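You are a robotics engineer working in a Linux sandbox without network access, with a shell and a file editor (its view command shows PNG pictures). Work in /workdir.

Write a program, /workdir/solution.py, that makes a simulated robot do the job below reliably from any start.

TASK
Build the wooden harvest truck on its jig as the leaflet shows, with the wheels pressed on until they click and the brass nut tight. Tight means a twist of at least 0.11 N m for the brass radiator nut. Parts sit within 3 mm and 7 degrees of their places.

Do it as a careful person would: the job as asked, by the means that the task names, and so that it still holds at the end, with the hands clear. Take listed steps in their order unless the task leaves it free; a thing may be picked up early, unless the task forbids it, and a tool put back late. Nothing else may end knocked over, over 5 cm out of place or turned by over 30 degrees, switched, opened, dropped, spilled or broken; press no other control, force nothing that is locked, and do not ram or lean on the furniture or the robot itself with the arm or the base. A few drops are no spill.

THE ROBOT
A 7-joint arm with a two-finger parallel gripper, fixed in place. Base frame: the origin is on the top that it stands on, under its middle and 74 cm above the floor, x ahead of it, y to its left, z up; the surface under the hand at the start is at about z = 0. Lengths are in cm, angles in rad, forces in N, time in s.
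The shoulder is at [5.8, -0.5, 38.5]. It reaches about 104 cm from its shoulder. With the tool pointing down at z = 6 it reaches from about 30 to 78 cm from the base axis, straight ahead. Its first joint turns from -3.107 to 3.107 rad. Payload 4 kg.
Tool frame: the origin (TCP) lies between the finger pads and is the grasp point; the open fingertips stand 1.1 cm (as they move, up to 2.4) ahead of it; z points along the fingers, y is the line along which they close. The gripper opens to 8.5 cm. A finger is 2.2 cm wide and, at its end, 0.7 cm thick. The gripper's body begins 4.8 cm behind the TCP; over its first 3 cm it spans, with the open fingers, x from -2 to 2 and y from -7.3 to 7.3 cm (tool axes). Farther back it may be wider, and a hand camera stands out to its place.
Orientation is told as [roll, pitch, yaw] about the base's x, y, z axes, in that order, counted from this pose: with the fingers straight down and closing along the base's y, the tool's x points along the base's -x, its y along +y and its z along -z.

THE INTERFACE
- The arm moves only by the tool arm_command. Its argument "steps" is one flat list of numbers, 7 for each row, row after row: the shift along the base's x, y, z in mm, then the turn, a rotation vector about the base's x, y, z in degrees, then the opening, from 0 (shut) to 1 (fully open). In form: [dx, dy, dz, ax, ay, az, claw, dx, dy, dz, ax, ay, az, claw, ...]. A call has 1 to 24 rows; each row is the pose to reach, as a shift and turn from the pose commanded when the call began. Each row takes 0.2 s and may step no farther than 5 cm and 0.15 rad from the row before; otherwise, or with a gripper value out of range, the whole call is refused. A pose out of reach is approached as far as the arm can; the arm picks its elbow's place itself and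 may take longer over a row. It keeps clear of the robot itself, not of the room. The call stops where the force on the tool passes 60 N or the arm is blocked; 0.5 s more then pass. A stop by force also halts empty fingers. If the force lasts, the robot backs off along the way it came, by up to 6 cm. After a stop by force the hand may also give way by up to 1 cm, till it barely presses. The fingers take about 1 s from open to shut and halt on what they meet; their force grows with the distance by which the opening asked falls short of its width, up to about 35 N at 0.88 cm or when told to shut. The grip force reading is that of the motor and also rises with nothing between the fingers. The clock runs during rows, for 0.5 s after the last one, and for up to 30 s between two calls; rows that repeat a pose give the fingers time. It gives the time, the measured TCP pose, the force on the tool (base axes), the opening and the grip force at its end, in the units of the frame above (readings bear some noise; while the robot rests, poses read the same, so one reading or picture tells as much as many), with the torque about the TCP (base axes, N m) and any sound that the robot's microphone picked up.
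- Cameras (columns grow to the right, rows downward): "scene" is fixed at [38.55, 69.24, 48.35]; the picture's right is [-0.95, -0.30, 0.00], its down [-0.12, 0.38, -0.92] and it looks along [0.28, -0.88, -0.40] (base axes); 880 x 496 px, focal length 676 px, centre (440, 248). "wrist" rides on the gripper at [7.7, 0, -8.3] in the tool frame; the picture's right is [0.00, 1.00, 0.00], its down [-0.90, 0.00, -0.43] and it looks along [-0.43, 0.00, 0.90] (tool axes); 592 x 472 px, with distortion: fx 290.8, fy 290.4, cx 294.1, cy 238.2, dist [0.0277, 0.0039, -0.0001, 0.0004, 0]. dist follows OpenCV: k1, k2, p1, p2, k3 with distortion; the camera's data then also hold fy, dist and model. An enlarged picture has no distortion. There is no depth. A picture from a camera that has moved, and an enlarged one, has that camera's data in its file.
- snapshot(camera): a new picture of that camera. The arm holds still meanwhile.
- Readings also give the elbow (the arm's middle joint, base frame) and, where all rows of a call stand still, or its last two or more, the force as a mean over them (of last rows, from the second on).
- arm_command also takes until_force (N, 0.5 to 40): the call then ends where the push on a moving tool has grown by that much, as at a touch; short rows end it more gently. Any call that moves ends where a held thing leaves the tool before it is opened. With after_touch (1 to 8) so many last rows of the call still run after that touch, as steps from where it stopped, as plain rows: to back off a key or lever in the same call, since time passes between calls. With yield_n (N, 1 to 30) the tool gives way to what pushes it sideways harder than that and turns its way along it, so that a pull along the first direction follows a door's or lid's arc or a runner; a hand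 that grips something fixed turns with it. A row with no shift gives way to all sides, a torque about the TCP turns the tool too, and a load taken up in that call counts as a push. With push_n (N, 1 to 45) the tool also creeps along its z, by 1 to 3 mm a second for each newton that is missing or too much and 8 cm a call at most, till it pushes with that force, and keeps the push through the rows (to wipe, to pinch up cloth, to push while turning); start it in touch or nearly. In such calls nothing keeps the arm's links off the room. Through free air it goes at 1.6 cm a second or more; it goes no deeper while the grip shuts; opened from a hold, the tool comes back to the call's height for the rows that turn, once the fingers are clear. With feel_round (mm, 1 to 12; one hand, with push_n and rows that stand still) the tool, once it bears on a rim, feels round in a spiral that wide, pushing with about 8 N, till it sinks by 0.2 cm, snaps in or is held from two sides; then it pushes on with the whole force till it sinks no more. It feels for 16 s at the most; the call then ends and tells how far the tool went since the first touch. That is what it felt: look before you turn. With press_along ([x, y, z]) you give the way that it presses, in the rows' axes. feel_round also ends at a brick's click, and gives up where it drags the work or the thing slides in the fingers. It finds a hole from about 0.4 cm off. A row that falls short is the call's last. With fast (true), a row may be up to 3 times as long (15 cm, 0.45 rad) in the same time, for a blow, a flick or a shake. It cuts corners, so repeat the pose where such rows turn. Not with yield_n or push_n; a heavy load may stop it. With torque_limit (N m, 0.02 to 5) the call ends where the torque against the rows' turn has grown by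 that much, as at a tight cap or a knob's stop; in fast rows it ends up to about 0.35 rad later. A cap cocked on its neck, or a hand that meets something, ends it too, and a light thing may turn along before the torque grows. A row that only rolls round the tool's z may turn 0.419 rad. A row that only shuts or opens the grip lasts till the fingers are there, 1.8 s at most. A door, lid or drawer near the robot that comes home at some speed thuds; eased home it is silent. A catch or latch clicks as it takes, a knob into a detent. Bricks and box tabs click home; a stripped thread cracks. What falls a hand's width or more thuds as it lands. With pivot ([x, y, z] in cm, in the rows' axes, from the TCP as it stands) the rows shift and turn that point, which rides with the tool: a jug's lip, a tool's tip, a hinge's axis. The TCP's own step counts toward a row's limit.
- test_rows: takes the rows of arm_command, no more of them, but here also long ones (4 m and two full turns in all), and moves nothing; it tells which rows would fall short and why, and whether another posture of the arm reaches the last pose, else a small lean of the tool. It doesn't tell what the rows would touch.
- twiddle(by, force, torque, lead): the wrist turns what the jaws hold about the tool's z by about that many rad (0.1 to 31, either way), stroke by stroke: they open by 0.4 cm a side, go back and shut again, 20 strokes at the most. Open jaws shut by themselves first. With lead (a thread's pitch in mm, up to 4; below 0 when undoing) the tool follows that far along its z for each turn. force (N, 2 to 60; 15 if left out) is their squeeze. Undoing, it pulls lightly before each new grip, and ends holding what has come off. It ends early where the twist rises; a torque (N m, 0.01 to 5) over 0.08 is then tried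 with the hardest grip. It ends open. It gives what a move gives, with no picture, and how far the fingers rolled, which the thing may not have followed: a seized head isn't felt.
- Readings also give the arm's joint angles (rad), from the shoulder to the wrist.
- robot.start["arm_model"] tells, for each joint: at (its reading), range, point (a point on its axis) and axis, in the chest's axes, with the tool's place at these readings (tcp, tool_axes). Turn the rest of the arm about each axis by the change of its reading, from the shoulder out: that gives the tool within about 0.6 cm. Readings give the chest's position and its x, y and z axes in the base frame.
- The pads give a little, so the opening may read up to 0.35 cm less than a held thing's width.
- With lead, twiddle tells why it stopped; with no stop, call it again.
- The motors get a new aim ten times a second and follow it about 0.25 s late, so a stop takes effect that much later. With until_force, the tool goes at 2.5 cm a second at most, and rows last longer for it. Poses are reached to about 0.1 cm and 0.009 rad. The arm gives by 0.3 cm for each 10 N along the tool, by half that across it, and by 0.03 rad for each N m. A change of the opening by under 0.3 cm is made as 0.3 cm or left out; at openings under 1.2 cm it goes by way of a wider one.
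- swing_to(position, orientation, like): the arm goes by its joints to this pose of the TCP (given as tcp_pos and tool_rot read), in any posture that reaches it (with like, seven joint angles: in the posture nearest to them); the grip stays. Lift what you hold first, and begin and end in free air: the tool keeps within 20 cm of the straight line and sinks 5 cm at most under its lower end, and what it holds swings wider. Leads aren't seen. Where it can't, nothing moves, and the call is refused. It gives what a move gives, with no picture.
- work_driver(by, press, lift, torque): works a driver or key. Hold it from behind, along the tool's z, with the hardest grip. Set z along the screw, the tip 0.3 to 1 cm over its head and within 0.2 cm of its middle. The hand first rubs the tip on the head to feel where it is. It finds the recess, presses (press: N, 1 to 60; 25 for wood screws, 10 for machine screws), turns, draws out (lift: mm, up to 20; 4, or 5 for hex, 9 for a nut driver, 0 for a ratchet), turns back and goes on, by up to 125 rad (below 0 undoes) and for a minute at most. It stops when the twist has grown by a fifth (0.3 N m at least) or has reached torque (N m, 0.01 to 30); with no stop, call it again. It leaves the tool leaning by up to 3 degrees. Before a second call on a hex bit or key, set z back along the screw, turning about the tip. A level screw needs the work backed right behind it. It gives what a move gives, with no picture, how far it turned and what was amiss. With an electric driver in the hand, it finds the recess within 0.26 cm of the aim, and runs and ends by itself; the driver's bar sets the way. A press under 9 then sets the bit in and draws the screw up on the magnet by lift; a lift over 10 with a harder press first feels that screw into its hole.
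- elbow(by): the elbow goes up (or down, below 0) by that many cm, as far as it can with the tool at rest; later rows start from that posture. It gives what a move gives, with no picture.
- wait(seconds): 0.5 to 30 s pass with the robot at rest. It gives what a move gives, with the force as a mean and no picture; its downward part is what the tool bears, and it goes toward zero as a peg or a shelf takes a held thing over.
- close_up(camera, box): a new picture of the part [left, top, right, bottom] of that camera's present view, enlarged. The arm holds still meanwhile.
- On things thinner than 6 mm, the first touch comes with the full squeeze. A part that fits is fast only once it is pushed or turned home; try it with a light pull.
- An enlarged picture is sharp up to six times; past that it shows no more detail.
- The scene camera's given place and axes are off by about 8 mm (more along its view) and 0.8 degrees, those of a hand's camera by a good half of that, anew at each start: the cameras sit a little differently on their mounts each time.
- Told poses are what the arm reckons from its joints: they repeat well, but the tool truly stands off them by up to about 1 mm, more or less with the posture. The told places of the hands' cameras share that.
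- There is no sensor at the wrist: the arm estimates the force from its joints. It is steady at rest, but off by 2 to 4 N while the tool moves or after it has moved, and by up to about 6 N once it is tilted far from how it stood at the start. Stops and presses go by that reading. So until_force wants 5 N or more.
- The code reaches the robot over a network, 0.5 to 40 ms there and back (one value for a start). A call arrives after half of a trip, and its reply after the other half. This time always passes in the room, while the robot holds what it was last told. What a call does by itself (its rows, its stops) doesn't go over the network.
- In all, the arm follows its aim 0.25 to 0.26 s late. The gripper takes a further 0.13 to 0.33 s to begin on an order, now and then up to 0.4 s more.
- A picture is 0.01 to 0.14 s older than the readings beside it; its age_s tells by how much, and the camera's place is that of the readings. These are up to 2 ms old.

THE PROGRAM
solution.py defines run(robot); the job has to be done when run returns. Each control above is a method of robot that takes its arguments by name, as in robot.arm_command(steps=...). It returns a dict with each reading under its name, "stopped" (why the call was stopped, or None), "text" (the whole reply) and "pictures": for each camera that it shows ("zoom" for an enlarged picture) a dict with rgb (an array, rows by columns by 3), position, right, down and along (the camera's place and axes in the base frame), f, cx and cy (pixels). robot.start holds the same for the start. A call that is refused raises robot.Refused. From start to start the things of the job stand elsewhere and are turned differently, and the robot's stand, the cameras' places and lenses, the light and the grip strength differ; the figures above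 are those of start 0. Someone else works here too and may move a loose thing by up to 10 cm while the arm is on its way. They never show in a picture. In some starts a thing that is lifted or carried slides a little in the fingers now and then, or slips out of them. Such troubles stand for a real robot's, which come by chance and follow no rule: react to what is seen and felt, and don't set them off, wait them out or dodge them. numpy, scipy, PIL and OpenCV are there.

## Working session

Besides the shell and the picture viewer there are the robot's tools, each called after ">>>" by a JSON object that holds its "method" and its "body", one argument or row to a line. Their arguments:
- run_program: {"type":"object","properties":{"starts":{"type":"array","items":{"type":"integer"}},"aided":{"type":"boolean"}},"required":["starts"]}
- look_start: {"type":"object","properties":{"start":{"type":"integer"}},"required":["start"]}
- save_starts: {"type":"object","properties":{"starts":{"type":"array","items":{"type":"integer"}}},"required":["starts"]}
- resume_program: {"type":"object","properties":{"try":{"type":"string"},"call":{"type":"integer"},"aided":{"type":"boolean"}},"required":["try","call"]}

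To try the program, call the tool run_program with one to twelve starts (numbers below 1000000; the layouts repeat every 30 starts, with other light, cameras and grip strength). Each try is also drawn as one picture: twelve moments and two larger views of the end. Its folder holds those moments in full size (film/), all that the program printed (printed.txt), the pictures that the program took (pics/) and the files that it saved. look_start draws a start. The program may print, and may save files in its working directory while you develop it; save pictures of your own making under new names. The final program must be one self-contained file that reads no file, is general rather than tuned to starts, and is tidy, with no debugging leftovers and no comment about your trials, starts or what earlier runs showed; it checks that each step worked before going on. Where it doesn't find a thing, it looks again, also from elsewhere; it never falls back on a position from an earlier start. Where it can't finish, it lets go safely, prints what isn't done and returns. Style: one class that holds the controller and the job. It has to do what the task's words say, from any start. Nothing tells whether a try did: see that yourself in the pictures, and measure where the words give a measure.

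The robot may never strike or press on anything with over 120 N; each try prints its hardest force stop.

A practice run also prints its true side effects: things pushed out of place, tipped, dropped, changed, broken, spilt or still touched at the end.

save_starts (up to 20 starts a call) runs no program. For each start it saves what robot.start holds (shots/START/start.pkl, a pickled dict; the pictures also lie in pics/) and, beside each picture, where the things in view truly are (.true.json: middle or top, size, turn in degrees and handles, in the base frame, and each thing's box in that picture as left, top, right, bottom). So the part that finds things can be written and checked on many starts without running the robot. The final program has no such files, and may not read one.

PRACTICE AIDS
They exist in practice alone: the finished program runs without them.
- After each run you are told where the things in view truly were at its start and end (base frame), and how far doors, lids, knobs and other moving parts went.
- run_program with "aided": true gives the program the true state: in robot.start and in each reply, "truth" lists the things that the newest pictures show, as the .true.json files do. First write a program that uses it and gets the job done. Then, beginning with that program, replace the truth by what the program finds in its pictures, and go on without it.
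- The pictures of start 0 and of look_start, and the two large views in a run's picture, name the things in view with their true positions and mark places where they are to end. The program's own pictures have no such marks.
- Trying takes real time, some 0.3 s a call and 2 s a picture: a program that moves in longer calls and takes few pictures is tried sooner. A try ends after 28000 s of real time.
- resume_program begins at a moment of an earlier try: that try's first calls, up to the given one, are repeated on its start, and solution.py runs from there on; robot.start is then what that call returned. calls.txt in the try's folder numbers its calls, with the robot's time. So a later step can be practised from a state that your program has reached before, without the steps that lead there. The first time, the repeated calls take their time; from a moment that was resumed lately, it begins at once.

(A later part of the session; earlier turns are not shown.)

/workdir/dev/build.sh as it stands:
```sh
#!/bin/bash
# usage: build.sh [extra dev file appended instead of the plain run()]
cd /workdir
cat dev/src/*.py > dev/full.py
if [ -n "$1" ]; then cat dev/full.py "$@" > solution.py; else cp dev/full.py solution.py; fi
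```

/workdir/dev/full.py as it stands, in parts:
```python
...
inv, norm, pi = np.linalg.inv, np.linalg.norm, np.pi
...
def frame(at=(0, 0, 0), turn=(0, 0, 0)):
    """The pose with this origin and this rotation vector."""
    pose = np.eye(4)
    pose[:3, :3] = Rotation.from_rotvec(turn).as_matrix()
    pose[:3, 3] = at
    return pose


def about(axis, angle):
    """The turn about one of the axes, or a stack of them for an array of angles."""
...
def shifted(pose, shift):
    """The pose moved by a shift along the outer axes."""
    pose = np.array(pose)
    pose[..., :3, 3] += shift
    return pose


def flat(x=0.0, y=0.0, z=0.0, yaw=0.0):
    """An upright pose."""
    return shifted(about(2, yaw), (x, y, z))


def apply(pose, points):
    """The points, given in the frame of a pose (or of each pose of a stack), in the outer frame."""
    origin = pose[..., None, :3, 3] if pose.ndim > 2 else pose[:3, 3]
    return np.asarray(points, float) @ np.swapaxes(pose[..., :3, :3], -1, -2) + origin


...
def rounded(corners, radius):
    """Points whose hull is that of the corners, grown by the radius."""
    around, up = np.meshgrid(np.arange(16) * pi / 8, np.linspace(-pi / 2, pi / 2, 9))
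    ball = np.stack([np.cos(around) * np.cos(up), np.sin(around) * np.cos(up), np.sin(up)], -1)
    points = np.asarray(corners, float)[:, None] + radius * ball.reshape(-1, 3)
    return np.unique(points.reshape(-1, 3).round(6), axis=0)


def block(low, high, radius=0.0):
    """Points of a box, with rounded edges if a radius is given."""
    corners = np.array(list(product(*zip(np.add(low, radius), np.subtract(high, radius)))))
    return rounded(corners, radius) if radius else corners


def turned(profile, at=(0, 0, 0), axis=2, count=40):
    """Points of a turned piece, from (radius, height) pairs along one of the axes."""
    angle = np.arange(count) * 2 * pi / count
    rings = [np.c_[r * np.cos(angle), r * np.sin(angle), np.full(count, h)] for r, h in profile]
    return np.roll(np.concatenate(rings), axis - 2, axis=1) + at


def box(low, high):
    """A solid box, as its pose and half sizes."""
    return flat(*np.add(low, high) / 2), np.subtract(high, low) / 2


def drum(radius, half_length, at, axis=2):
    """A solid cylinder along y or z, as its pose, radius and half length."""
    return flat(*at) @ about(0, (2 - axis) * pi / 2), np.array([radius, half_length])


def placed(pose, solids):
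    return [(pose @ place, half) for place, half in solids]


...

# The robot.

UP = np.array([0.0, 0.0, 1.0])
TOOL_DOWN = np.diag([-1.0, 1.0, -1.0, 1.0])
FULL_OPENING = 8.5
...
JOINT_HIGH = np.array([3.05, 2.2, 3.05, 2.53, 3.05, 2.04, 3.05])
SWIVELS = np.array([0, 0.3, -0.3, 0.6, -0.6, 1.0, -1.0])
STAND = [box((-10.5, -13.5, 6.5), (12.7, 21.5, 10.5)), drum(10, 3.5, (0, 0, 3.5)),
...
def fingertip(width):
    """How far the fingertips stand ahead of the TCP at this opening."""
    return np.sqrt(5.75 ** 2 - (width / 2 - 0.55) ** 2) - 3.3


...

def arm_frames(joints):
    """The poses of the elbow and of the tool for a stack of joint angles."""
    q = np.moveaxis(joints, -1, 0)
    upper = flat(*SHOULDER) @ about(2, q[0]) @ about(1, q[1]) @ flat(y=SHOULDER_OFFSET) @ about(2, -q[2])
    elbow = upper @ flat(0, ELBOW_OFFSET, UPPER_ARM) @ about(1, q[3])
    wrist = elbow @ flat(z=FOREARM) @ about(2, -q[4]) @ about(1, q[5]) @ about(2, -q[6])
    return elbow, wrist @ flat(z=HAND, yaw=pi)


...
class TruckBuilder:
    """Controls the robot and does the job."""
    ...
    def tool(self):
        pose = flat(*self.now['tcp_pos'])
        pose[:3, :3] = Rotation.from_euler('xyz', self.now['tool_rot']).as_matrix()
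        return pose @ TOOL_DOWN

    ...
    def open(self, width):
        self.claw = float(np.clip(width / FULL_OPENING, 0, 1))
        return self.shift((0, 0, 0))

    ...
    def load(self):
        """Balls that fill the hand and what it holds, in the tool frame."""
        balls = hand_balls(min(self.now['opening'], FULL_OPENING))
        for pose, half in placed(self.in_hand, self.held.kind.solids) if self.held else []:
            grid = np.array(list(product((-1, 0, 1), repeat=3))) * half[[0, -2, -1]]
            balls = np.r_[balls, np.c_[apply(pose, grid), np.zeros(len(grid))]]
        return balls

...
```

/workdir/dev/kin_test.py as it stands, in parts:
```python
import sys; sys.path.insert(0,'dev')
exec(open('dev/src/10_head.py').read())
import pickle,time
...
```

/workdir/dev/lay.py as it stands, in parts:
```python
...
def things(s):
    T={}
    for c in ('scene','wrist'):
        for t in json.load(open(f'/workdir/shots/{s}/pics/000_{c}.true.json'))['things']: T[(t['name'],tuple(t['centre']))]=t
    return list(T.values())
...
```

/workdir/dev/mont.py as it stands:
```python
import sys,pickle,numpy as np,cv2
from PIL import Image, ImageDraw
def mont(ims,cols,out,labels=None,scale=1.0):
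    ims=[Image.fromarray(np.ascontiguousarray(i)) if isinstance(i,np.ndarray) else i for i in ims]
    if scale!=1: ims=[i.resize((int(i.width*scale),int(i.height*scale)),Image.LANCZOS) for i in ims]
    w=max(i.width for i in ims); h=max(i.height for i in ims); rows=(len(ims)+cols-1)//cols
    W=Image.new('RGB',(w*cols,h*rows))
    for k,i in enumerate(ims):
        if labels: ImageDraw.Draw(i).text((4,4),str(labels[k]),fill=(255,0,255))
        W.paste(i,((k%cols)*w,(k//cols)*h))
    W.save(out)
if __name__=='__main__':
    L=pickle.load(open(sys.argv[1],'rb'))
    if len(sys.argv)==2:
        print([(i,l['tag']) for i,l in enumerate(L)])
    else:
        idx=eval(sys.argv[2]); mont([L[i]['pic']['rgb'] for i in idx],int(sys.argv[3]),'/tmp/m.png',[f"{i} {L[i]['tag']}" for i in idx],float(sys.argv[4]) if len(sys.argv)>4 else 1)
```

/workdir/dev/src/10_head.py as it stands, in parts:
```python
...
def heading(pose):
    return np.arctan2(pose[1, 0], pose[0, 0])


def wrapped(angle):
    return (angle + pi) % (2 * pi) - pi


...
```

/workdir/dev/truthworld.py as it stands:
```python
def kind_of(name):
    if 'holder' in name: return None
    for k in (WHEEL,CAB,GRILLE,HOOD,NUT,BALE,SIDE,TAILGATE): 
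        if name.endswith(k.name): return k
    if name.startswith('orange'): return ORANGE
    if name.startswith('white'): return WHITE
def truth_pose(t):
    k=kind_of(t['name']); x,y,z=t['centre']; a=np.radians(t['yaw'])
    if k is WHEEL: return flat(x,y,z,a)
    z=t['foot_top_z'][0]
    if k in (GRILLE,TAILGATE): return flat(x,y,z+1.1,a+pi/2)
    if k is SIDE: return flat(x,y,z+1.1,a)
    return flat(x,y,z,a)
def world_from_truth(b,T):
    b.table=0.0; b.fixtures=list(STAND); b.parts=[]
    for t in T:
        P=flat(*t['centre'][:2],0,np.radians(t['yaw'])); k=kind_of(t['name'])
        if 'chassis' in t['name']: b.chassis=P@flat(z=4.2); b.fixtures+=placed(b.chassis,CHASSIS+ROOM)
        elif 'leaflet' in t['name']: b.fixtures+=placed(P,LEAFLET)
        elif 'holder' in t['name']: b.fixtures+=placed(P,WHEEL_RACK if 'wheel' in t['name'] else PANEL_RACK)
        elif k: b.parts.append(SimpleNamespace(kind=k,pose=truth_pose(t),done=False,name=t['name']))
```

View /tmp/m.png

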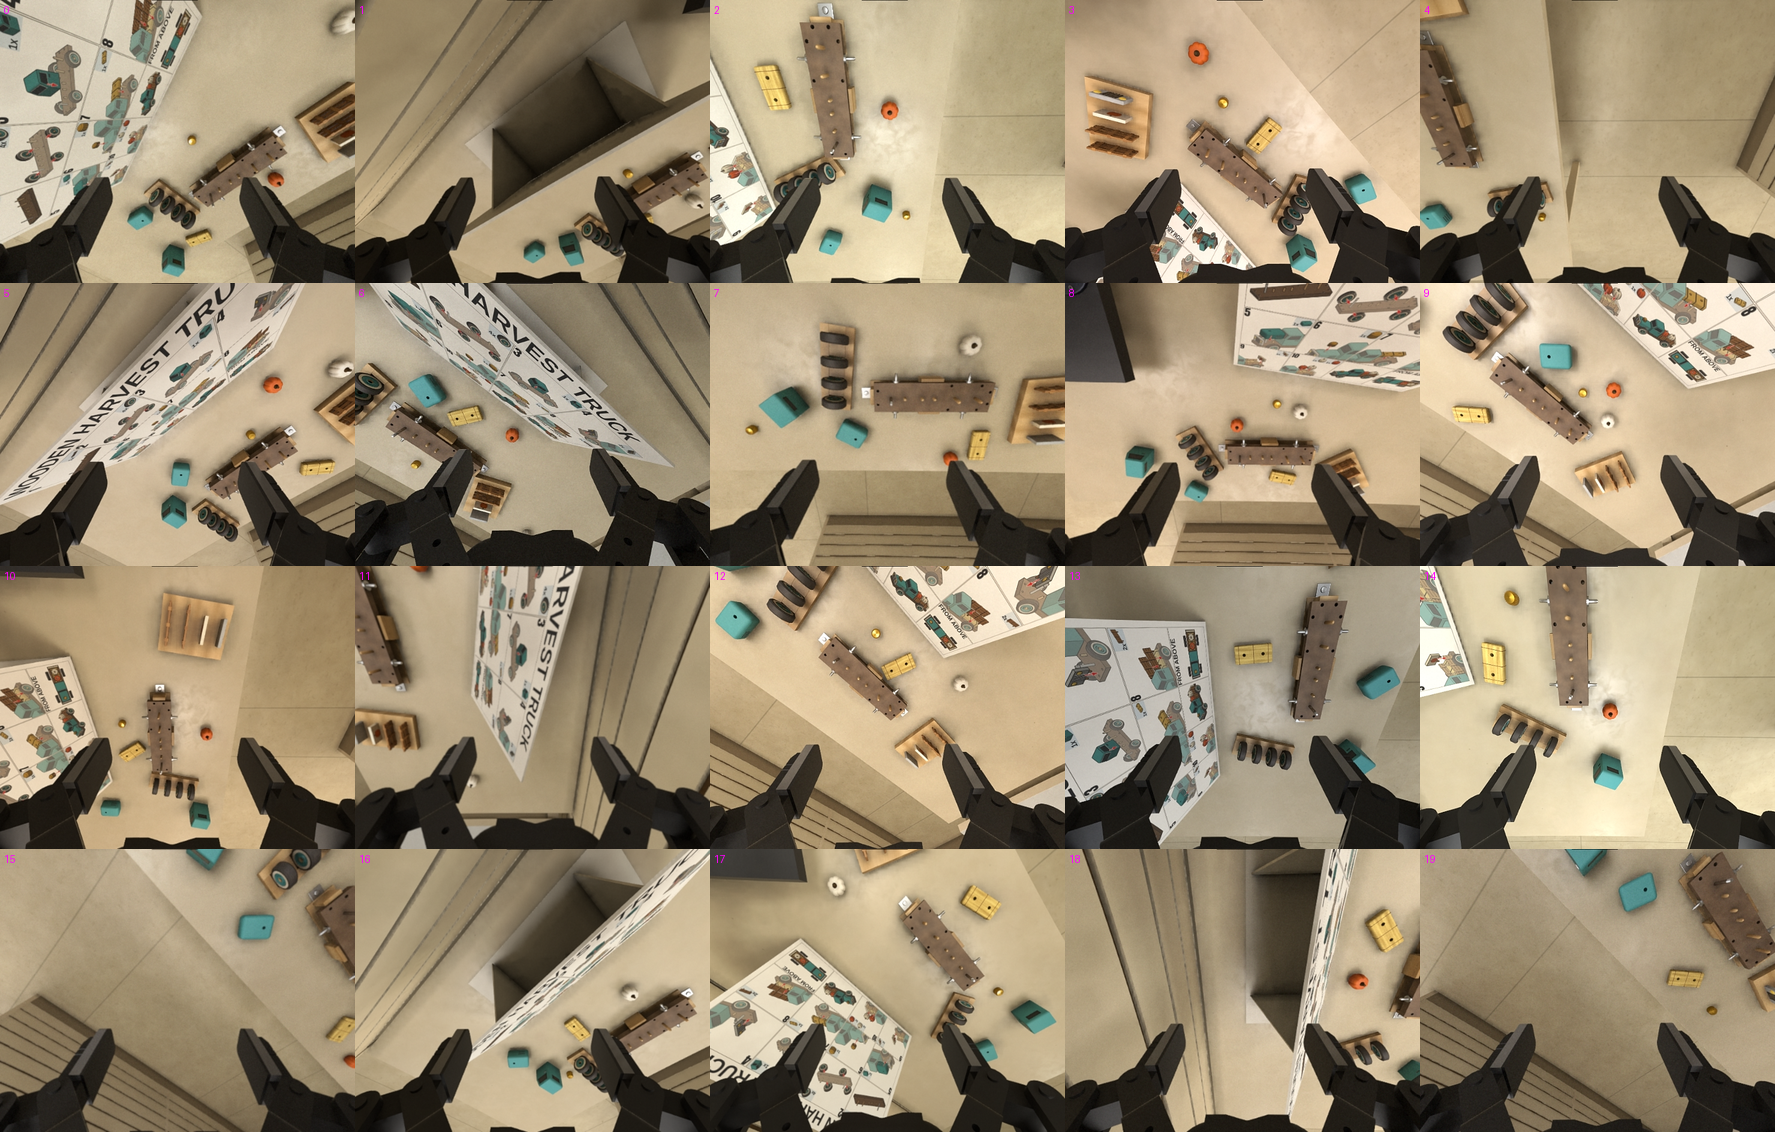

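```bash
cd /workdir && python3 - <<'E'
s=open('dev/src/10_head.py').read()
s=s.replace('''

# The robot.
''','''

def hidden(eye, points, solids):
    """Which of the points lie behind one of the solids, seen from the eye."""
    covered = np.zeros(len(points), bool)
    for pose, half in solids:
        origin = (eye - pose[:3, 3]) @ pose[:3, :3]
        ways = (points - eye) @ pose[:3, :3] + 1e-9
        a, b = (half[[0, -2, -1]] - origin) / ways, (-half[[0, -2, -1]] - origin) / ways
        enter, leave = np.minimum(a, b).max(1).clip(0), np.maximum(a, b).min(1).clip(None, 1)
        inside = enter < leave
        if len(half) == 2:
            nearest = np.clip(-ways[:, :2] @ origin[:2] / (ways[:, :2] ** 2).sum(1), enter, leave)
            inside &= norm(origin[:2] + nearest[:, None] * ways[:, :2], axis=1) < half[0]
        covered |= inside
    return covered


def grown(solids, by):
    return [(pose, half + by) for pose, half in solids]


# The robot.
''')
s=s.replace('''def arm_frames(''','''def hand_solids(width):
    """What of the hand may block its camera's view at this opening, in the tool frame."""
    tip, inner = fingertip(width), width / 2
    link = flat(0, 1.32, -7.7) @ about(0, -np.arctan2(inner - 0.55, tip + 3.3))
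    finger = [box((-1.2, inner - 0.04, tip - 3.9), (1.2, inner + 0.9, tip + 0.1)),
              box((-1.4, inner + 0.5, tip - 5), (1.4, inner + 1.7, tip - 0.2))]
    finger += placed(link, [box((-2.15, -0.8, 0), (2.15, 4, 6.6))])
    return finger + placed(about(2, pi), finger) + [box((-2.2, -3, -9), (2.2, 3, -4.5))]


def arm_frames(''')
s=s.replace("SWIVELS = np.array","CAMERA = np.array([[0, -0.903, -0.43, 7.7], [1, 0, 0, 0], [0, -0.43, 0.903, -8.1], [0, 0, 0, 1]])\nSWIVELS = np.array")
open('dev/src/10_head.py','w').write(s)
E
cat > dev/src/20_parts.py <<'E'

# The work. An outline is a set of points with, for a flat mark, the way that it faces. A colour is
# the range of log(red / green), log(blue / green) and log(brightness), less those of the table.

TILTS = np.radians(np.arange(-64, 65, 8))
ONCE, TWICE, ROUND = about(2, [0]), about(2, [0, pi]), about(2, np.arange(24) * pi / 12)
BOTH, ACROSS = (0, pi), (pi / 2, -pi / 2)


def body(points):
    return np.asarray(points, float), None


def mark(corners, facing):
    corners = np.asarray(corners, float)
    return np.concatenate(np.linspace(corners, np.roll(corners, 1, 0), 12)), np.asarray(facing, float)


def top(half_x, half_y, z, x=0.0):
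    return mark([(x + a * half_x, b * half_y, z) for a, b in ((1, 1), (1, -1), (-1, -1), (-1, 1))], UP)


def ring(radius, at, axis=2, side=1):
    return turned([(radius, 0)], at, axis), side * np.eye(3)[axis]


def pegs(spacing):
    return [body(turned([(0.3, -0.05), (0.3, -0.86), (0.16, -1.1)], (x, 0, 0), count=16)) for x in (spacing, -spacing)]


def grips(width, low, lead, spots=(0,), yaws=(0,), cost=0.0):
    """Tool poses, in the frame of a part, whose fingertips reach down to the height low.

    The fingers close along y, turned by each of the yaws; they bear on the spots across that line,
    about lead behind their tips, and are tilted about it in every way.
    """
    poses, costs = [], []
    for yaw, spot, tilt in product(yaws, spots, TILTS):
        tip = flat(spot - lead * np.sin(tilt), 0, low + 1.1 * abs(np.sin(tilt)))
        poses.append(about(2, yaw) @ tip @ about(1, tilt) @ TOOL_DOWN @ flat(z=-fingertip(width)))
        costs.append(cost + 0.3 * abs(spot) + abs(tilt))
    return SimpleNamespace(width=width, poses=np.array(poses), costs=np.array(costs))


def kind(name, colour, outlines, solids, symmetries=ONCE, entry=(0, 0, 0), holds=()):
    """A kind of thing; entry leads from its place on the truck to where it is just clear of it."""
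    points = np.concatenate([points for points, _ in outlines])
    low, high = points.min(0), points.max(0)
    return SimpleNamespace(name=name, colour=np.array(colour), outlines=outlines, solids=solids, symmetries=symmetries,
                           entry=np.array(entry, float), grips=holds, middle=(low + high) / 2, size=high - low)


TEAL = [(-0.9, -0.3), (-0.1, 0.4), (-2.2, 0.4)]
DARK = [(-0.2, 0.08), (-0.1, 0.3), (-2.6, -0.7)]
PALE = [(-0.12, 0.0), (0.055, 0.25), (-0.3, 0.6)]

WHEEL = kind(
    'wheel', DARK,
    [body(turned([(2.25, -0.8), (2.5, -0.55), (2.5, 0.55), (2.25, 0.8)], axis=1))]
    + [ring(radius, (0, 0.8 * side, 0), 1, side) for radius, side in product((1.9, 1.42, 0.5), (1, -1))],
    [drum(2.5, 0.55, (0, 0, 0), axis=1), drum(2.25, 0.8, (0, 0, 0), axis=1)],
    np.concatenate([turn @ about(1, np.arange(36) * pi / 18) for turn in TWICE]), (0, 1.5, 0),
    [grips(5.0, -0.9, 0.9, (0.4, -0.4), ACROSS[:1])])
CAB = kind(
    'cab', TEAL,
    [body(rounded([(x, y, z) for y in (-2.58, 2.58) for x, z in
                   ((-2.48, 0.3), (2.48, 0.3), (2.48, 6.28), (-1.5, 6.28), (-2.48, 3.7))], 0.32)),
     mark([(2.81, -1.6, 4.4), (2.81, 1.6, 4.4), (2.81, 1.6, 5.75), (2.81, -1.6, 5.75)], (1, 0, 0)),
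     mark([(-2.72, -2.3, 4.1), (-2.72, 2.3, 4.1), (-1.93, 2.3, 6.1), (-1.93, -2.3, 6.1)], (-0.93, 0, 0.37))]
    + [mark([(x, 2.91 * side, z) for x, z in ((-2.08, 3.9), (-1.27, 5.9), (1.91, 5.9), (1.91, 3.9))], (0, side, 0))
       for side in (1, -1)],
    [box((-2.8, -2.9, 0), (2.8, 2.9, 4.2)), box((-1.9, -2.9, 3), (2.8, 2.9, 6.6))], ONCE, (0, 0, 1.3),
    [grips(5.8, 3.5, 1.2, (0, 1.2, -1.2), BOTH), grips(5.6, 1.2, 1.0, (1.6, -1.6), ACROSS, cost=1)])
GRILLE = kind(
    'grille', [(-0.15, 0.0), (0.08, 0.3), (-1.0, 0.3)],
    [body(block((-2.8, -0.4, 0), (2.8, 0.4, 3.2), 0.22))] + pegs(1.4),
    [box((-2.8, -0.4, 0), (2.8, 0.4, 3.2))], ONCE, (0, 0, 1.1),
    [grips(0.8, 1.4, 0.8, (0, 1.5, -1.5), BOTH), grips(5.6, 1.2, 0.9, (0,), ACROSS, cost=1)])
HOOD = kind(
    'hood', TEAL, [body(block((-3.2, -2.4, 0), (3.2, 2.4, 3.4), 0.72)), ring(0.34, (-1.2, 0, 3.4))],
    [box((-3.2, -2.4, 0), (3.2, 2.4, 3.4))], ONCE, (0, 0, 4.2),
    [grips(4.8, 1.7, 0.5, (0, 1.3, -1.3), BOTH), grips(4.8, 0.8, 0.9, (0, 1.3, -1.3), BOTH, cost=-0.1),
     grips(6.4, 0.8, 0.9, (0,), ACROSS, cost=0.5)])
NUT = kind(
    'nut', [(0.0, 0.35), (-1.7, -0.5), (-1.6, 0.2)],
    [body(turned([(1.036, 0), (1.036, 1.09), (0.8, 1.57)])), ring(0.8, (0, 0, 1.57))],
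    [drum(1.04, 0.55, (0, 0, 0.55)), drum(0.8, 0.8, (0, 0, 0.8))], ROUND, (0, 0, 0.8), [grips(2.08, 0.3, 0.3)])
BALE = kind(
    'bale', [(0.0, 0.14), (-0.65, -0.25), (-0.55, 0.3)],
    [body(block((-4, -1.9, 0), (4, 1.9, 1.6), 0.32)), ring(0.35, (2, 0, 1.6)), ring(0.35, (-2, 0, 1.6))],
    [box((-4, -1.9, 0), (4, 1.9, 1.6))], TWICE, (0, 0, 2.9),
    [grips(3.8, 0.4, 0.4, (0, 2.3, -2.3)), grips(8.0, 0.4, 0.4, (0,), ACROSS[:1], cost=2)])
SIDE = kind(
    'side', [(0.16, 0.42), (-0.55, -0.15), (-1.6, -0.2)],
    [body(block((-4.2, -0.19, 0.2), (4.2, 0.19, 2.8))), top(4.2, 0.19, 2.8)]
    + [body(block((x - 0.35, -0.35, 0), (x + 0.35, 0.35, 2.8))) for x in (-2.9, 0, 2.9)] + pegs(2.9),
    [box((-4.2, -0.19, 0), (4.2, 0.19, 2.8))] + [box((x - 0.35, -0.35, 0), (x + 0.35, 0.35, 2.8)) for x in (-2.9, 0, 2.9)],
    TWICE, (0, 0, 1.1), [grips(0.7, 1.95, 0.4, (0, 2.9, -2.9))])
TAILGATE = kind(
    'tailgate', [(-0.08, 0.0), (0.02, 0.15), (-0.1, 0.6)],
    [body(block((-2.8, -0.35, 0), (2.8, 0.35, 2.6), 0.16)), top(2.75, 0.3, 2.57)] + pegs(1.2),
    [box((-2.8, -0.35, 0), (2.8, 0.35, 2.6))], TWICE, (0, 0, 1.1),
    [grips(0.7, 1.75, 0.4, (0, 1.5, -1.5)), grips(5.6, 1.0, 0.8, (0,), ACROSS[:1], cost=1)])
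ORANGE, WHITE = (
    kind(name, colour,
         [body(turned([(1.75 * (1 - abs(z) ** 3.33) ** 0.3, 1.525 * (1 + z)) for z in np.sin(np.linspace(-1.5, 1.5, 19))])),
          ring(0.49, (0, 0, 3.02)), ring(0.22, (0, 0, 3.9))],
         [drum(1.75, 0.9, (0, 0, 1.52)), drum(1.2, 1.52, (0, 0, 1.52)), drum(0.25, 0.45, (0, 0, 3.45))], ROUND, (0, 0, 1.3),
         [grips(3.55, 1.33, 0.3), grips(3.55, 0.6, 0.9, cost=-0.1)])
    for name, colour in (('orange pumpkin', [(0.42, 1.1), (-1.1, -0.2), (-1.6, 0.1)]), ('white pumpkin', PALE)))

# The frame of the chassis lies in the middle of its deck, with x toward the tailgate.
DECK_HEIGHT = 4.2
PINS = [(-8.3, 4.2), (-5.5, 1.3), (-2.1, 1.3), (0.3, 1.3), (4.4, 2.9), (8.4, 2.9)]
AXLES = [(x, side) for side in (1, -1) for x in (-7.3, 6.9)]
CHASSIS = kind(
    'chassis', [(0.05, 0.2), (-0.12, 0.06), (-1.0, -0.3)],
    [top(11.7, 3, 0)]
    + [ring(0.31, (x, side * y, 0)) for x, y in ((-10.9, 1.4), (3.5, 2.45), (9.3, 2.45), (11.15, 1.2)) for side in (1, -1)]
    + [body(turned([(0.3, 0), (0.3, height - 0.24), (0.17, height)], (x, 0, 0), count=16)) for x, height in PINS],
    [box((-11.7, -3, -4.2), (11.7, 3, 0)), box((-2.2, -3.9, -4.2), (2.2, 3.9, -0.3)),
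     box((-12.7, -1.6, -4.2), (12.7, 1.6, -0.3)), box((-15, -1.6, -4.2), (15, 1.6, -3.4))]
    + [drum(0.3, height / 2, (x, 0, height / 2)) for x, height in PINS]
    + [drum(0.3, 0.9, (x, 3.9 * side, -0.7), axis=1) for x, side in AXLES])
ROOM = [box((-200, -200, -10), (200, 200, -DECK_HEIGHT)), box((-200, 44, -10), (200, 60, 200))]
LEAFLET = kind(
    'leaflet', PALE, [mark([(-21, -9.65, 0.2), (21, -9.65, 0.2), (21, 3.7, 26.5), (-21, 3.7, 26.5)], (0, -0.89, 0.45))],
    [box((-21, -9.65, 0), (21, 9.65, 0.3)), (flat(0, -2.9, 13.3) @ about(0, -0.47), np.array([21, 0.2, 14.9]))])

# The racks, and where the parts stand in them.
WHEEL_SLOTS = [(WHEEL, flat(0, y, 3.3)) for y in (-6, -2, 2, 6)]
PANEL_SLOTS = [(part, flat(0, y, 1.8)) for part, y in ((GRILLE, 5.7), (TAILGATE, 1.9), (SIDE, -1.9), (SIDE, -5.7))]
WHEEL_RACK, PANEL_RACK = (
    kind(name, colour,
         [top(x, y, z)] + [body(apply(slot, part.outlines[0][0])) for part, slot in slots],
         [box((-x, -y, 0), (x, y, z))], symmetries)
    for name, colour, (x, y, z), slots, symmetries in (
        ('wheel rack', [(-0.2, 0.25), (-0.35, 0.3), (-2.6, -0.25)], (3.2, 8.2, 1.3), WHEEL_SLOTS, TWICE),
        ('panel rack', [(0.06, 0.42), (-0.55, -0.07), (-1.6, 0.2)], (5.6, 7.5, 1.8), PANEL_SLOTS, ONCE)))

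# The leaflet's steps: each part, and its place in the frame of the chassis.
STEPS = [(WHEEL, flat(x, 4.1 * side, -0.7, 0 if side > 0 else pi)) for x, side in AXLES] + [
    (CAB, flat(-0.9)), (GRILLE, flat(-10.9, yaw=pi / 2)), (HOOD, flat(-7.1)), (NUT, flat(-8.3, 0, 3.4)),
    (BALE, flat(6.4)), (SIDE, flat(6.4, 2.45)), (SIDE, flat(6.4, -2.45)), (TAILGATE, flat(11.15, yaw=pi / 2)),
    (ORANGE, flat(4.4, 0, 1.6)), (WHITE, flat(8.4, 0, 1.6))]

# How far a fit may be expected to move a pose: along x, y and z, then about them.
ON_TABLE = np.array([1, 1, 0.03, 0.003, 0.003, 0.5])
IN_HAND = np.array([0.3, 0.05, 0.3, 0.04, 0.15, 0.04])
FREE = np.array([1, 1, 1, 0.1, 0.1, 0.1])

E
cat > dev/src/40_vision.py <<'E'
    # Seeing.

    def view_of(self, picture):
        told = flat(*picture['position'])
        told[:3, :3] = Rotation.from_matrix(np.transpose([picture[way] for way in ('right', 'down', 'along')])).as_matrix()
        shades = cv2.GaussianBlur(np.log(picture['rgb'].astype(np.float32) + 8), (0, 0), 0.8)
        tints = shades @ np.float32([[1, 0, 1 / 3], [-1, -1, 1 / 3], [0, 1, 1 / 3]])
        return SimpleNamespace(told=told, pose=told @ self.mount_error, focal=picture['f'], tints=tints,
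                               centre=np.array([picture['cx'], picture['cy']]) - 0.5,
                               hand=placed(self.tool(), hand_solids(min(self.now['opening'], FULL_OPENING))))

    def look(self, at=None, span=0.0):
        """A picture of the hand camera: its whole view, or enlarged to this span round a point."""
        lens = self.robot.start['pictures']['wrist']
        size = np.array(lens['rgb'].shape[1::-1])
        middle = half = size / 2
        if at is not None:
            x, y, z = apply(inv(self.tool() @ CAMERA), at)
            half = half * np.clip(lens['f'] * span / max(z, 1) / size[1], 1 / 6, 1)
            middle = np.clip(np.add([lens['cx'], lens['cy']], lens['f'] * np.array([x, y]) / max(z, 1)), half, size - half)
        edges = np.r_[middle - half, middle + half].astype(int).tolist()
        return self.view_of(self.robot.close_up(camera='wrist', box=edges)['pictures']['zoom'])

    @staticmethod
    def project(view, points):
        """The pixels of points, and the number of pixels to a cm there."""
        local = (points - view.pose[:3, 3]) @ view.pose[:3, :3]
        scale = view.focal / np.maximum(local[..., 2:], 0.1)
        return view.centre + scale * local[..., :2], scale

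    @staticmethod
    def sample(image, pixels):
        """The values of an image at rows of pixels; zero outside it."""
        pixels = pixels.astype(np.float32)
        return cv2.remap(image, pixels[..., 0], pixels[..., 1], cv2.INTER_LINEAR)

    def in_sight(self, view, points, solids):
        pixels = self.project(view, points)[0]
        seen = ((pixels > 3) & (pixels < np.array(view.tints.shape[1::-1]) - 4)).all(1)
        seen[seen] = ~hidden(view.pose[:3, 3], points[seen], view.hand + solids)
        return seen

    def trace(self, view, outlines, pose, spacing):
        """Points along the outlines of a thing as it is seen, and their outward normals in the picture."""
        found, normals = [np.zeros((0, 3))], [np.zeros((0, 2))]
        for points, facing in outlines:
            points = apply(pose, points)
            points = points[(points - view.pose[:3, 3]) @ view.pose[:3, 2] > 2]
            sight = view.pose[:3, 3] - points.sum(0) / max(len(points), 1)
            if len(points) < 4 or (facing is not None and pose[:3, :3] @ facing @ sight < 0.15 * norm(sight)):
                continue
            pixels = self.project(view, points)[0]
            first = cv2.convexHull(pixels.astype(np.float32), returnPoints=False)[:, 0]
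            second = np.roll(first, -1)
            sides = pixels[second] - pixels[first]
            lengths = norm(sides, axis=1) + 1e-9
            count = max(int(lengths.sum() / spacing), 14)
            along = (np.arange(count) + 0.5) / count * lengths.sum()
            k = np.searchsorted(np.cumsum(lengths), along)
            back = (np.cumsum(lengths)[k] - along) / lengths[k]
            found.append(points[second[k]] + (points[first[k]] - points[second[k]]) * back[:, None])
            normals.append(sides[k, ::-1] * [1, -1] / lengths[k, None])
        return np.concatenate(found), np.concatenate(normals)

    def match(self, view, thing, pose, reach, solids):
        """Finds the edges within reach of a thing's outlines.

        Gives the points of the thing that have one, the planes through the camera in which they are
        seen (as normals in the camera's frame), and how many points were in sight.
        """
        points, normals = self.trace(view, thing.outlines, pose, 5)
        seen = self.in_sight(view, points, solids + placed(pose, grown(thing.solids, -0.14 if thing is not HOOD else -0.35)))
        points, normals = points[seen], normals[seen]
        if not len(points):
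            return points, points, 0
        pixels, scale = self.project(view, points)
        span = max(reach * np.median(scale), 1.5)
        steps = np.arange(-np.ceil(span) - 1, np.ceil(span) + 1.1, 0.5)
        across = pixels[:, None] + steps[:, None] * normals[:, None]
        profile = sum(self.sample(view.tints, across + aside * normals[:, None, ::-1] * [1, -1]) for aside in (-1.5, 0, 1.5))
        slope = norm((profile[:, 2:] - profile[:, :-2]) * [0.5, 0.5, 0.33], axis=2)
        before, peak, after = slope[:, :-2], slope[:, 1:-1], slope[:, 2:]
        worth = np.sqrt(peak) * np.exp(-0.5 * (steps[2:-2] / span) ** 2) * ((peak >= before) & (peak > after) & (peak > 0.02))
        row, k = np.arange(len(points)), worth.argmax(1)
        bend = np.minimum(before - 2 * peak + after, -1e-6)[row, k]
        offset = steps[2:-2][k] + 0.25 * (before - after)[row, k] / bend
        planes = np.c_[normals, -((normals * (pixels - view.centre)).sum(1) + offset) / view.focal]
        good = worth[row, k] > 0
        return apply(inv(pose), points[good]), (planes / norm(planes, axis=1, keepdims=True))[good], len(points)

    def fit(self, views, thing, pose, leeway, reach=0.4, axes=np.eye(4), solids=()):
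        """Fits a thing's pose to the edges in pictures; gives it and the share of the outline that agrees.

        The leeway, along and about the given axes, tells how firmly the first guess is held.
        """
        pivot = shifted(axes, apply(pose, thing.middle) - axes[:3, 3])
        local, step, quality = inv(pivot) @ pose, np.zeros(6), 0.0
        grain = max(0.012, 0.25 / min(self.project(view, pivot[:3, 3])[1][0] for view in views))
        for reach in np.geomspace(reach, min(reach, 0.06), 4):
            matches = [self.match(view, thing, pose, reach, list(solids)) for view in views]
            points = np.concatenate([found for found, _, _ in matches])
            if len(points) < 10:
                return pose, 0.0
            normals = np.concatenate([planes @ view.pose[:3, :3].T for view, (_, planes, _) in zip(views, matches)])
            eyes = np.concatenate([np.tile(view.pose[:3, 3], (len(found), 1)) for view, (found, _, _) in zip(views, matches)])
            for _ in range(5):
                miss = ((apply(pose, points) - eyes) * normals).sum(1)
                ways = normals @ pivot[:3, :3]
                slopes = np.c_[ways, np.cross(apply(local, points), ways)]
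                weights = 60 / max(len(miss), 60) / (grain ** 2 + (reach / 4) ** 2 + miss ** 2 * 2)
                step -= np.linalg.solve((slopes.T * weights) @ slopes + np.diag(leeway ** -2.0),
                                        (slopes.T * weights) @ miss + step / leeway ** 2)
                pose = pivot @ frame(step[:3], step[3:]) @ local
            quality = (np.abs(miss) < 0.04 + 2 * grain).sum() / sum(count for _, _, count in matches)
        return pose, quality

E
cat > dev/vt.py <<'E'
import sys,pickle,time; sys.path.insert(0,'/workdir/dev')
exec(open('/workdir/dev/full.py').read()); exec(open('/workdir/dev/truthworld.py').read())
from mont import mont
np.set_printoptions(precision=3,suppress=True,linewidth=160)
def builder(s=9):
    b=TruckBuilder(SimpleNamespace(start=pickle.load(open(f'/workdir/shots/{s}/start.pkl','rb')))); b.mount_error=np.eye(4); return b
def view(b,l):
    b.now=l['read']; v=b.view_of(l['pic']); v.rgb=l['pic']['rgb']; return v
def draw(b,v,items,solids=(),crop=None):
    im=v.rgb.copy()
    for th,pose in items:
        P,N=b.trace(v,th.outlines,pose,4); ok=b.in_sight(v,P,list(solids)+placed(pose,grown(th.solids,-0.14 if th is not HOOD else -0.35)))
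        for u,o in zip(b.project(v,P)[0],ok):
            if o: cv2.circle(im,(int(u[0]*16),int(u[1]*16)),12,(255,0,255),-1,cv2.LINE_AA,4)
    return im
def show(P): return '%.3f %.3f %.3f | %s'%(*P[:3,3],np.degrees(Rotation.from_matrix(P[:3,:3]).as_euler('xyz')).round(2))
E
cat > /tmp/t1.py <<'E'
exec(open('/workdir/dev/vt.py').read())
from lay import things
cal=pickle.load(open('dev/cal.pkl','rb')); print(type(cal),cal if not isinstance(cal,dict) else cal.keys())
E
dev/build.sh; python3 /tmp/t1.py
```

```text
<class 'tuple'> (array([[ 1.   , -0.   ,  0.002, -0.273],
       [ 0.   ,  1.   , -0.006,  0.252],
       [-0.002,  0.006,  1.   , -0.414],
       [ 0.   ,  0.   ,  0.   ,  1.   ]]), array([[ 0.704, -0.71 ,  0.001, 52.882],
       [ 0.71 ,  0.704,  0.005, 13.434],
       [-0.004, -0.002,  1.   ,  4.209],
       [ 0.   ,  0.   ,  0.   ,  1.   ]]), array([[ 1.   , -0.001, -0.006,  0.092],
       [ 0.001,  1.   ,  0.004, -0.124],
       [ 0.006, -0.004,  1.   ,  0.332],
       [ 0.   ,  0.   ,  0.   ,  1.   ]]), array([[ -0.706,  -0.708,  -0.001,  57.473],
       [  0.708,  -0.706,   0.002, -10.759],
       [ -0.002,   0.001,   1.   ,   4.084],
       [  0.   ,   0.   ,   0.   ,   1.   ]]))
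```

```bash
cd /workdir && grep -n "cal.pkl" dev/*.py | head -3; cat > /tmp/t1.py <<'E'
exec(open('/workdir/dev/vt.py').read())
from lay import things
D9,C9,D0,C0=pickle.load(open('dev/cal.pkl','rb'))
rs=np.random.RandomState(0)
def pert(P,s=0.15,a=0.04): return shifted(P,np.r_[rs.normal(0,s,2),0])@about(2,rs.normal(0,a))
L=pickle.load(open('runs/005_start9/log.pkl','rb')); b=builder(9); b.mount_error=D9
T={kind_of(t['name']).name:truth_pose(t) for t in things(9) if kind_of(t['name'])}
ims=[]
for i in (0,1,2,5):
    v=view(b,L[i]); t=time.time(); P,q=b.fit([v],CHASSIS,pert(C9,0.1,0.01),ON_TABLE); print('chassis',i,show(P),round(q,2),round(time.time()-t,2)); 
ims.append(draw(b,v,[(CHASSIS,P)]))
for k,idx in ((CAB,range(12,18)),(BALE,range(18,22)),(HOOD,range(22,27)),(NUT,range(27,30)),(ORANGE,range(30,33)),(WHITE,range(33,36))):
    for i in idx:
        v=view(b,L[i]); t=time.time(); P,q=b.fit([v],k,pert(T[k.name]),ON_TABLE); print(k.name,i,show(P),round(q,2),round(time.time()-t,2))
        if i in (13,15,19,23,28,31,34): ims.append(draw(b,v,[(k,P)]))
    P,q=b.fit([view(b,L[i]) for i in idx],k,P,FREE); print('   all',show(P),round(q,2)); T[k.name]=P
for k,idx in ((CAB,(46,47,48)),(HOOD,(51,52,53)),(ORANGE,(56,57,58)),(NUT,(61,62,63))):
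    for i in idx:
        v=view(b,L[i])
        if i==idx[0]: H=inv(b.tool())@T[k.name]; print(' prior',show(H))
        P,q=b.fit([v],k,b.tool()@shifted(H,[0.15,0,-0.15]),IN_HAND,axes=b.tool()); print('hand',k.name,i,show(inv(b.tool())@P),round(q,2))
    ims.append(draw(b,v,[(k,P)]))
mont(ims,4,'/tmp/m.png',None,0.85)
E
python3 /tmp/t1.py
```

```text
dev/geo1.py:6:pickle.dump((D,C,D0,C0),open('dev/cal.pkl','wb'))
dev/geo2.py:5:D,C,D0,C0=pickle.load(open('dev/cal.pkl','rb'))
dev/geo3.py:5:D,C,D0,C0=pickle.load(open('dev/cal.pkl','rb'))
chassis 0 52.893 13.450 4.198 | [-0.14  0.24 45.24] 1.0 0.02
chassis 1 52.894 13.446 4.202 | [-0.13  0.29 45.23] 1.0 0.02
chassis 2 52.899 13.457 4.180 | [-0.22  0.11 45.26] 1.0 0.02
chassis 5 52.885 13.435 4.198 | [-0.18  0.25 45.23] 1.0 0.02
cab 12 32.662 -12.943 0.054 | [ 0.01  0.02 56.32] 1.0 0.01
cab 13 32.686 -12.882 0.019 | [ 0.08  0.   56.28] 1.0 0.01
cab 14 32.708 -12.949 -0.004 | [-0.01 -0.08 56.33] 0.98 0.01
cab 15 32.737 -12.972 0.015 | [-0.2  -0.09 56.37] 1.0 0.01
cab 16 33.181 -13.291 -0.035 | [-0.   -0.25 55.78] 0.54 0.01
cab 17 32.656 -12.948 -0.011 | [ 0.03  0.02 56.42] 1.0 0.01
   all 32.685 -12.942 -0.054 | [-0.04 -0.19 56.51] 0.98
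bale 18 56.241 -5.454 -0.002 | [-0.01  0.04 85.57] 1.0 0.01
bale 19 56.207 -5.445 0.034 | [ 0.03  0.01 85.55] 1.0 0.01
bale 20 56.267 -5.448 0.015 | [ 0.    0.   85.58] 1.0 0.01
bale 21 56.193 -5.484 -0.003 | [-0.01 -0.03 85.58] 1.0 0.01
   all 56.182 -5.451 0.007 | [ 2.12  0.08 85.65] 0.99
hood 22 42.633 17.050 0.016 | [ 0.02  0.03 87.67] 1.0 0.01
hood 23 42.594 17.093 0.011 | [ 0.01  0.01 87.67] 1.0 0.01
hood 24 42.663 17.086 -0.021 | [-0.01  0.01 87.66] 1.0 0.01
hood 25 42.679 17.032 -0.041 | [-0.04  0.14 87.6 ] 0.99 0.01
hood 26 42.614 17.113 -0.033 | [ 0.01  0.04 87.59] 1.0 0.01
   all 42.593 17.056 0.057 | [ 1.1   0.81 87.85] 0.94
nut 27 50.775 22.371 0.001 | [   0.02    0.03 -105.37] 0.99 0.01
nut 28 50.748 22.339 0.003 | [  -0.03    0.02 -104.21] 1.0 0.01
nut 29 50.782 22.304 0.005 | [  0.02  -0.05 -78.51] 0.99 0.01
   all 50.791 22.346 0.050 | [  0.1    0.05 -78.81] 0.97
orange pumpkin 30 50.094 29.628 -0.002 | [  -0.03    0.01 -118.97] 0.86 0.01
orange pumpkin 31 50.046 29.631 0.006 | [  -0.02   -0.03 -115.64] 0.99 0.01
orange pumpkin 32 50.054 29.574 0.006 | [  -0.01    0.01 -107.38] 0.83 0.01
   all 50.064 29.643 0.014 | [  -0.33    0.58 -106.8 ] 0.86
white pumpkin 33 57.942 28.475 0.001 | [-0.  -0.  17.3] 0.84 0.01
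white pumpkin 34 57.949 28.499 0.006 | [-0.    0.01 28.27] 0.92 0.01
white pumpkin 35 57.942 28.417 0.008 | [ 0.03 -0.   17.86] 0.81 0.01
   all 57.940 28.478 0.012 | [ 0.19  0.04 17.78] 0.82
 prior 0.047 -0.088 3.544 | [179.73   0.36  -0.44]
hand cab 46 0.061 -0.094 3.386 | [179.88  -0.28  -0.2 ] 1.0
hand cab 47 0.080 -0.135 3.405 | [179.93  -0.28  -0.39] 0.99
hand cab 48 0.050 -0.104 3.395 | [179.89  -0.32  -0.36] 1.0
 prior 0.041 -0.085 2.153 | [-179.02   -0.81   -0.95]
hand hood 51 0.057 -0.039 2.233 | [-179.87    0.04   -0.79] 1.0
hand hood 52 0.070 -0.112 2.229 | [179.97  -0.15  -0.43] 1.0
hand hood 53 0.100 -0.086 2.223 | [179.82   0.03  -0.46] 1.0
 prior -0.085 -0.063 2.517 | [179.79  -0.2   62.02]
hand orange pumpkin 56 -0.103 -0.110 2.498 | [179.48  -0.21  62.42] 0.93
hand orange pumpkin 57 -0.106 -0.036 2.529 | [179.88  -0.65  62.1 ] 0.95
hand orange pumpkin 58 -0.122 -0.020 2.559 | [179.98  -0.47  62.03] 0.96
 prior -0.124 -0.011 2.580 | [-179.9    -0.05   33.63]
hand nut 61 -0.178 -0.051 2.629 | [-179.7    -0.09   33.55] 1.0
hand nut 62 -0.141 -0.010 2.596 | [-179.74    0.43   33.8 ] 1.0
hand nut 63 -0.172 -0.005 2.632 | [-179.77    0.29   33.7 ] 0.99
```

View /tmp/m.png

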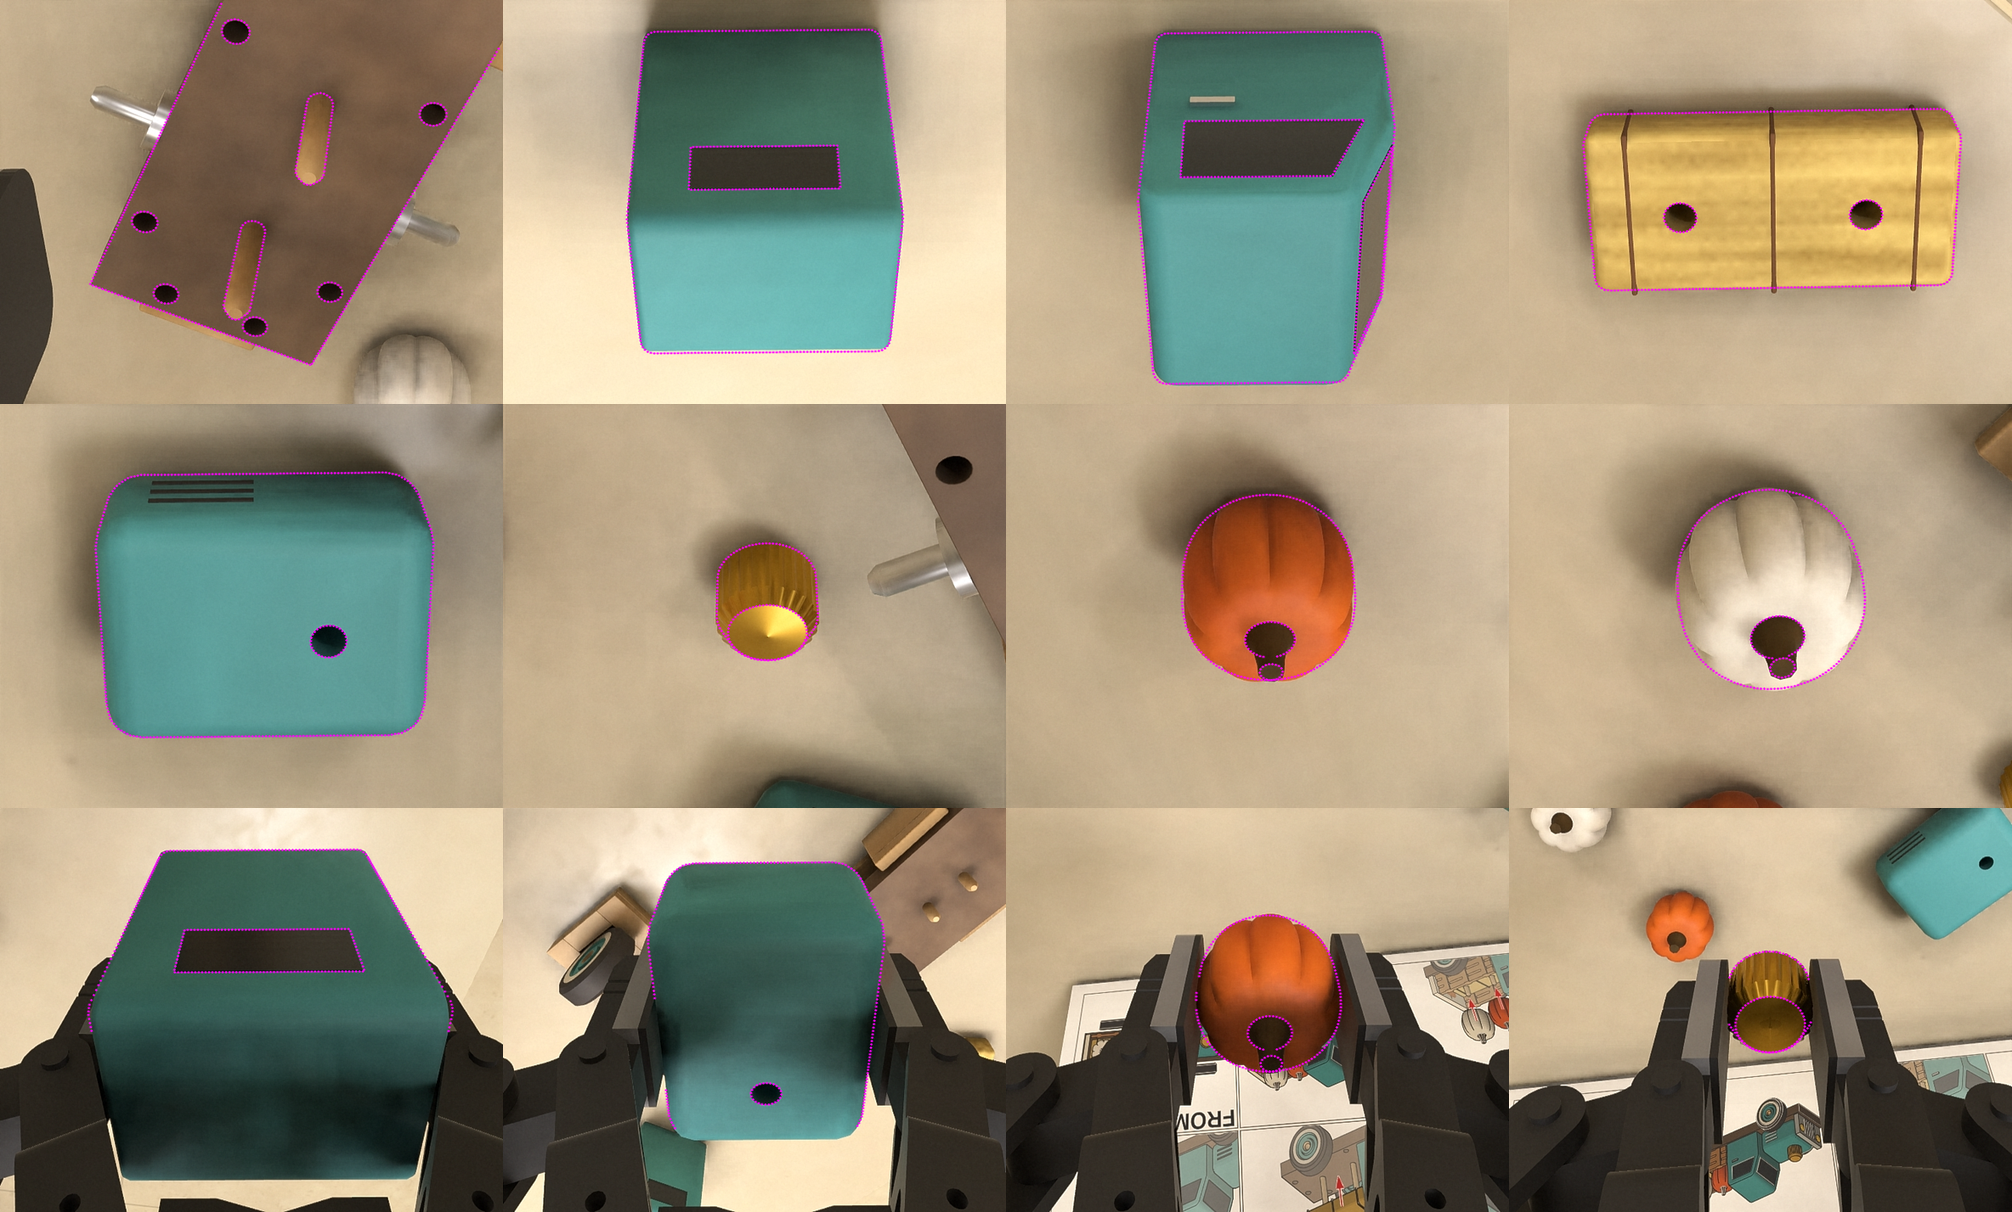

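```bash
cd /workdir && sed -i 's/box((-2.15, -0.8, 0), (2.15, 4, 6.6))/box((-2.05, -0.55, 0), (2.05, 4, 6.4))/; ' dev/src/10_head.py && sed -i 's/^IN_HAND = .*/IN_HAND = np.array([0.3, 0.1, 0.3, 0.04, 0.15, 0.04])/' dev/src/20_parts.py && dev/build.sh && cat > /tmp/t2.py <<'E'
exec(open('/workdir/dev/vt.py').read())
from lay import things
D9,C9,D0,C0=pickle.load(open('dev/cal.pkl','rb'))
rs=np.random.RandomState(0)
def pert(P,s=0.08,a=0.02): return shifted(P,np.r_[rs.normal(0,s,2),0])@about(2,rs.normal(0,a))
L=pickle.load(open('runs/004_start0/log.pkl','rb')); b=builder(0); b.mount_error=D0
world_from_truth(b,things(0))
ims=[]
for i in list(range(47,89)):
    v=view(b,L[i]); items=[]; out=[]
    for p in b.parts:
        if p.kind in (WHEEL,SIDE,GRILLE,TAILGATE) and b.in_sight(v,apply(p.pose,[p.kind.middle+[0,0,1]]),[])[0]:
            sol=[s for o in b.parts if o is not p for s in placed(o.pose,o.kind.solids)]+[box((-200,-200,-1),(200,200,1.25 if p.kind is WHEEL else 1.75))]
            P,q=b.fit([v],p.kind,pert(shifted(p.pose,[0.15,-0.05,-0.1])),np.array([1,1,0.1,0.01,0.01,0.5]),solids=sol); items.append((p.kind,P))
            out.append((p.kind.name,np.round(p.pose[:2,3]),(P[:3,3]-p.pose[:3,3]).round(2),round(float(np.degrees(wrapped(heading(P)-heading(p.pose)))),1),round(float(q),2)))
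    print(i,*['%s%s %s %s q%s;'%o for o in out[:3]])
    if i in (47,48,53,54,60,61,63,68,73,77,78,81): ims.append(draw(b,v,items,sol[-1:]))
mont(ims,4,'/tmp/m.png',None,0.85)
E
python3 /tmp/t2.py
```

```text
Traceback (most recent call last):
  File "/tmp/t2.py", line 7, in <module>
    world_from_truth(b,things(0))
    ~~~~~~~~~~~~~~~~^^^^^^^^^^^^^
  File "<string>", line 19, in world_from_truth
  File "<string>", line 100, in placed
TypeError: 'types.SimpleNamespace' object is not iterable
```

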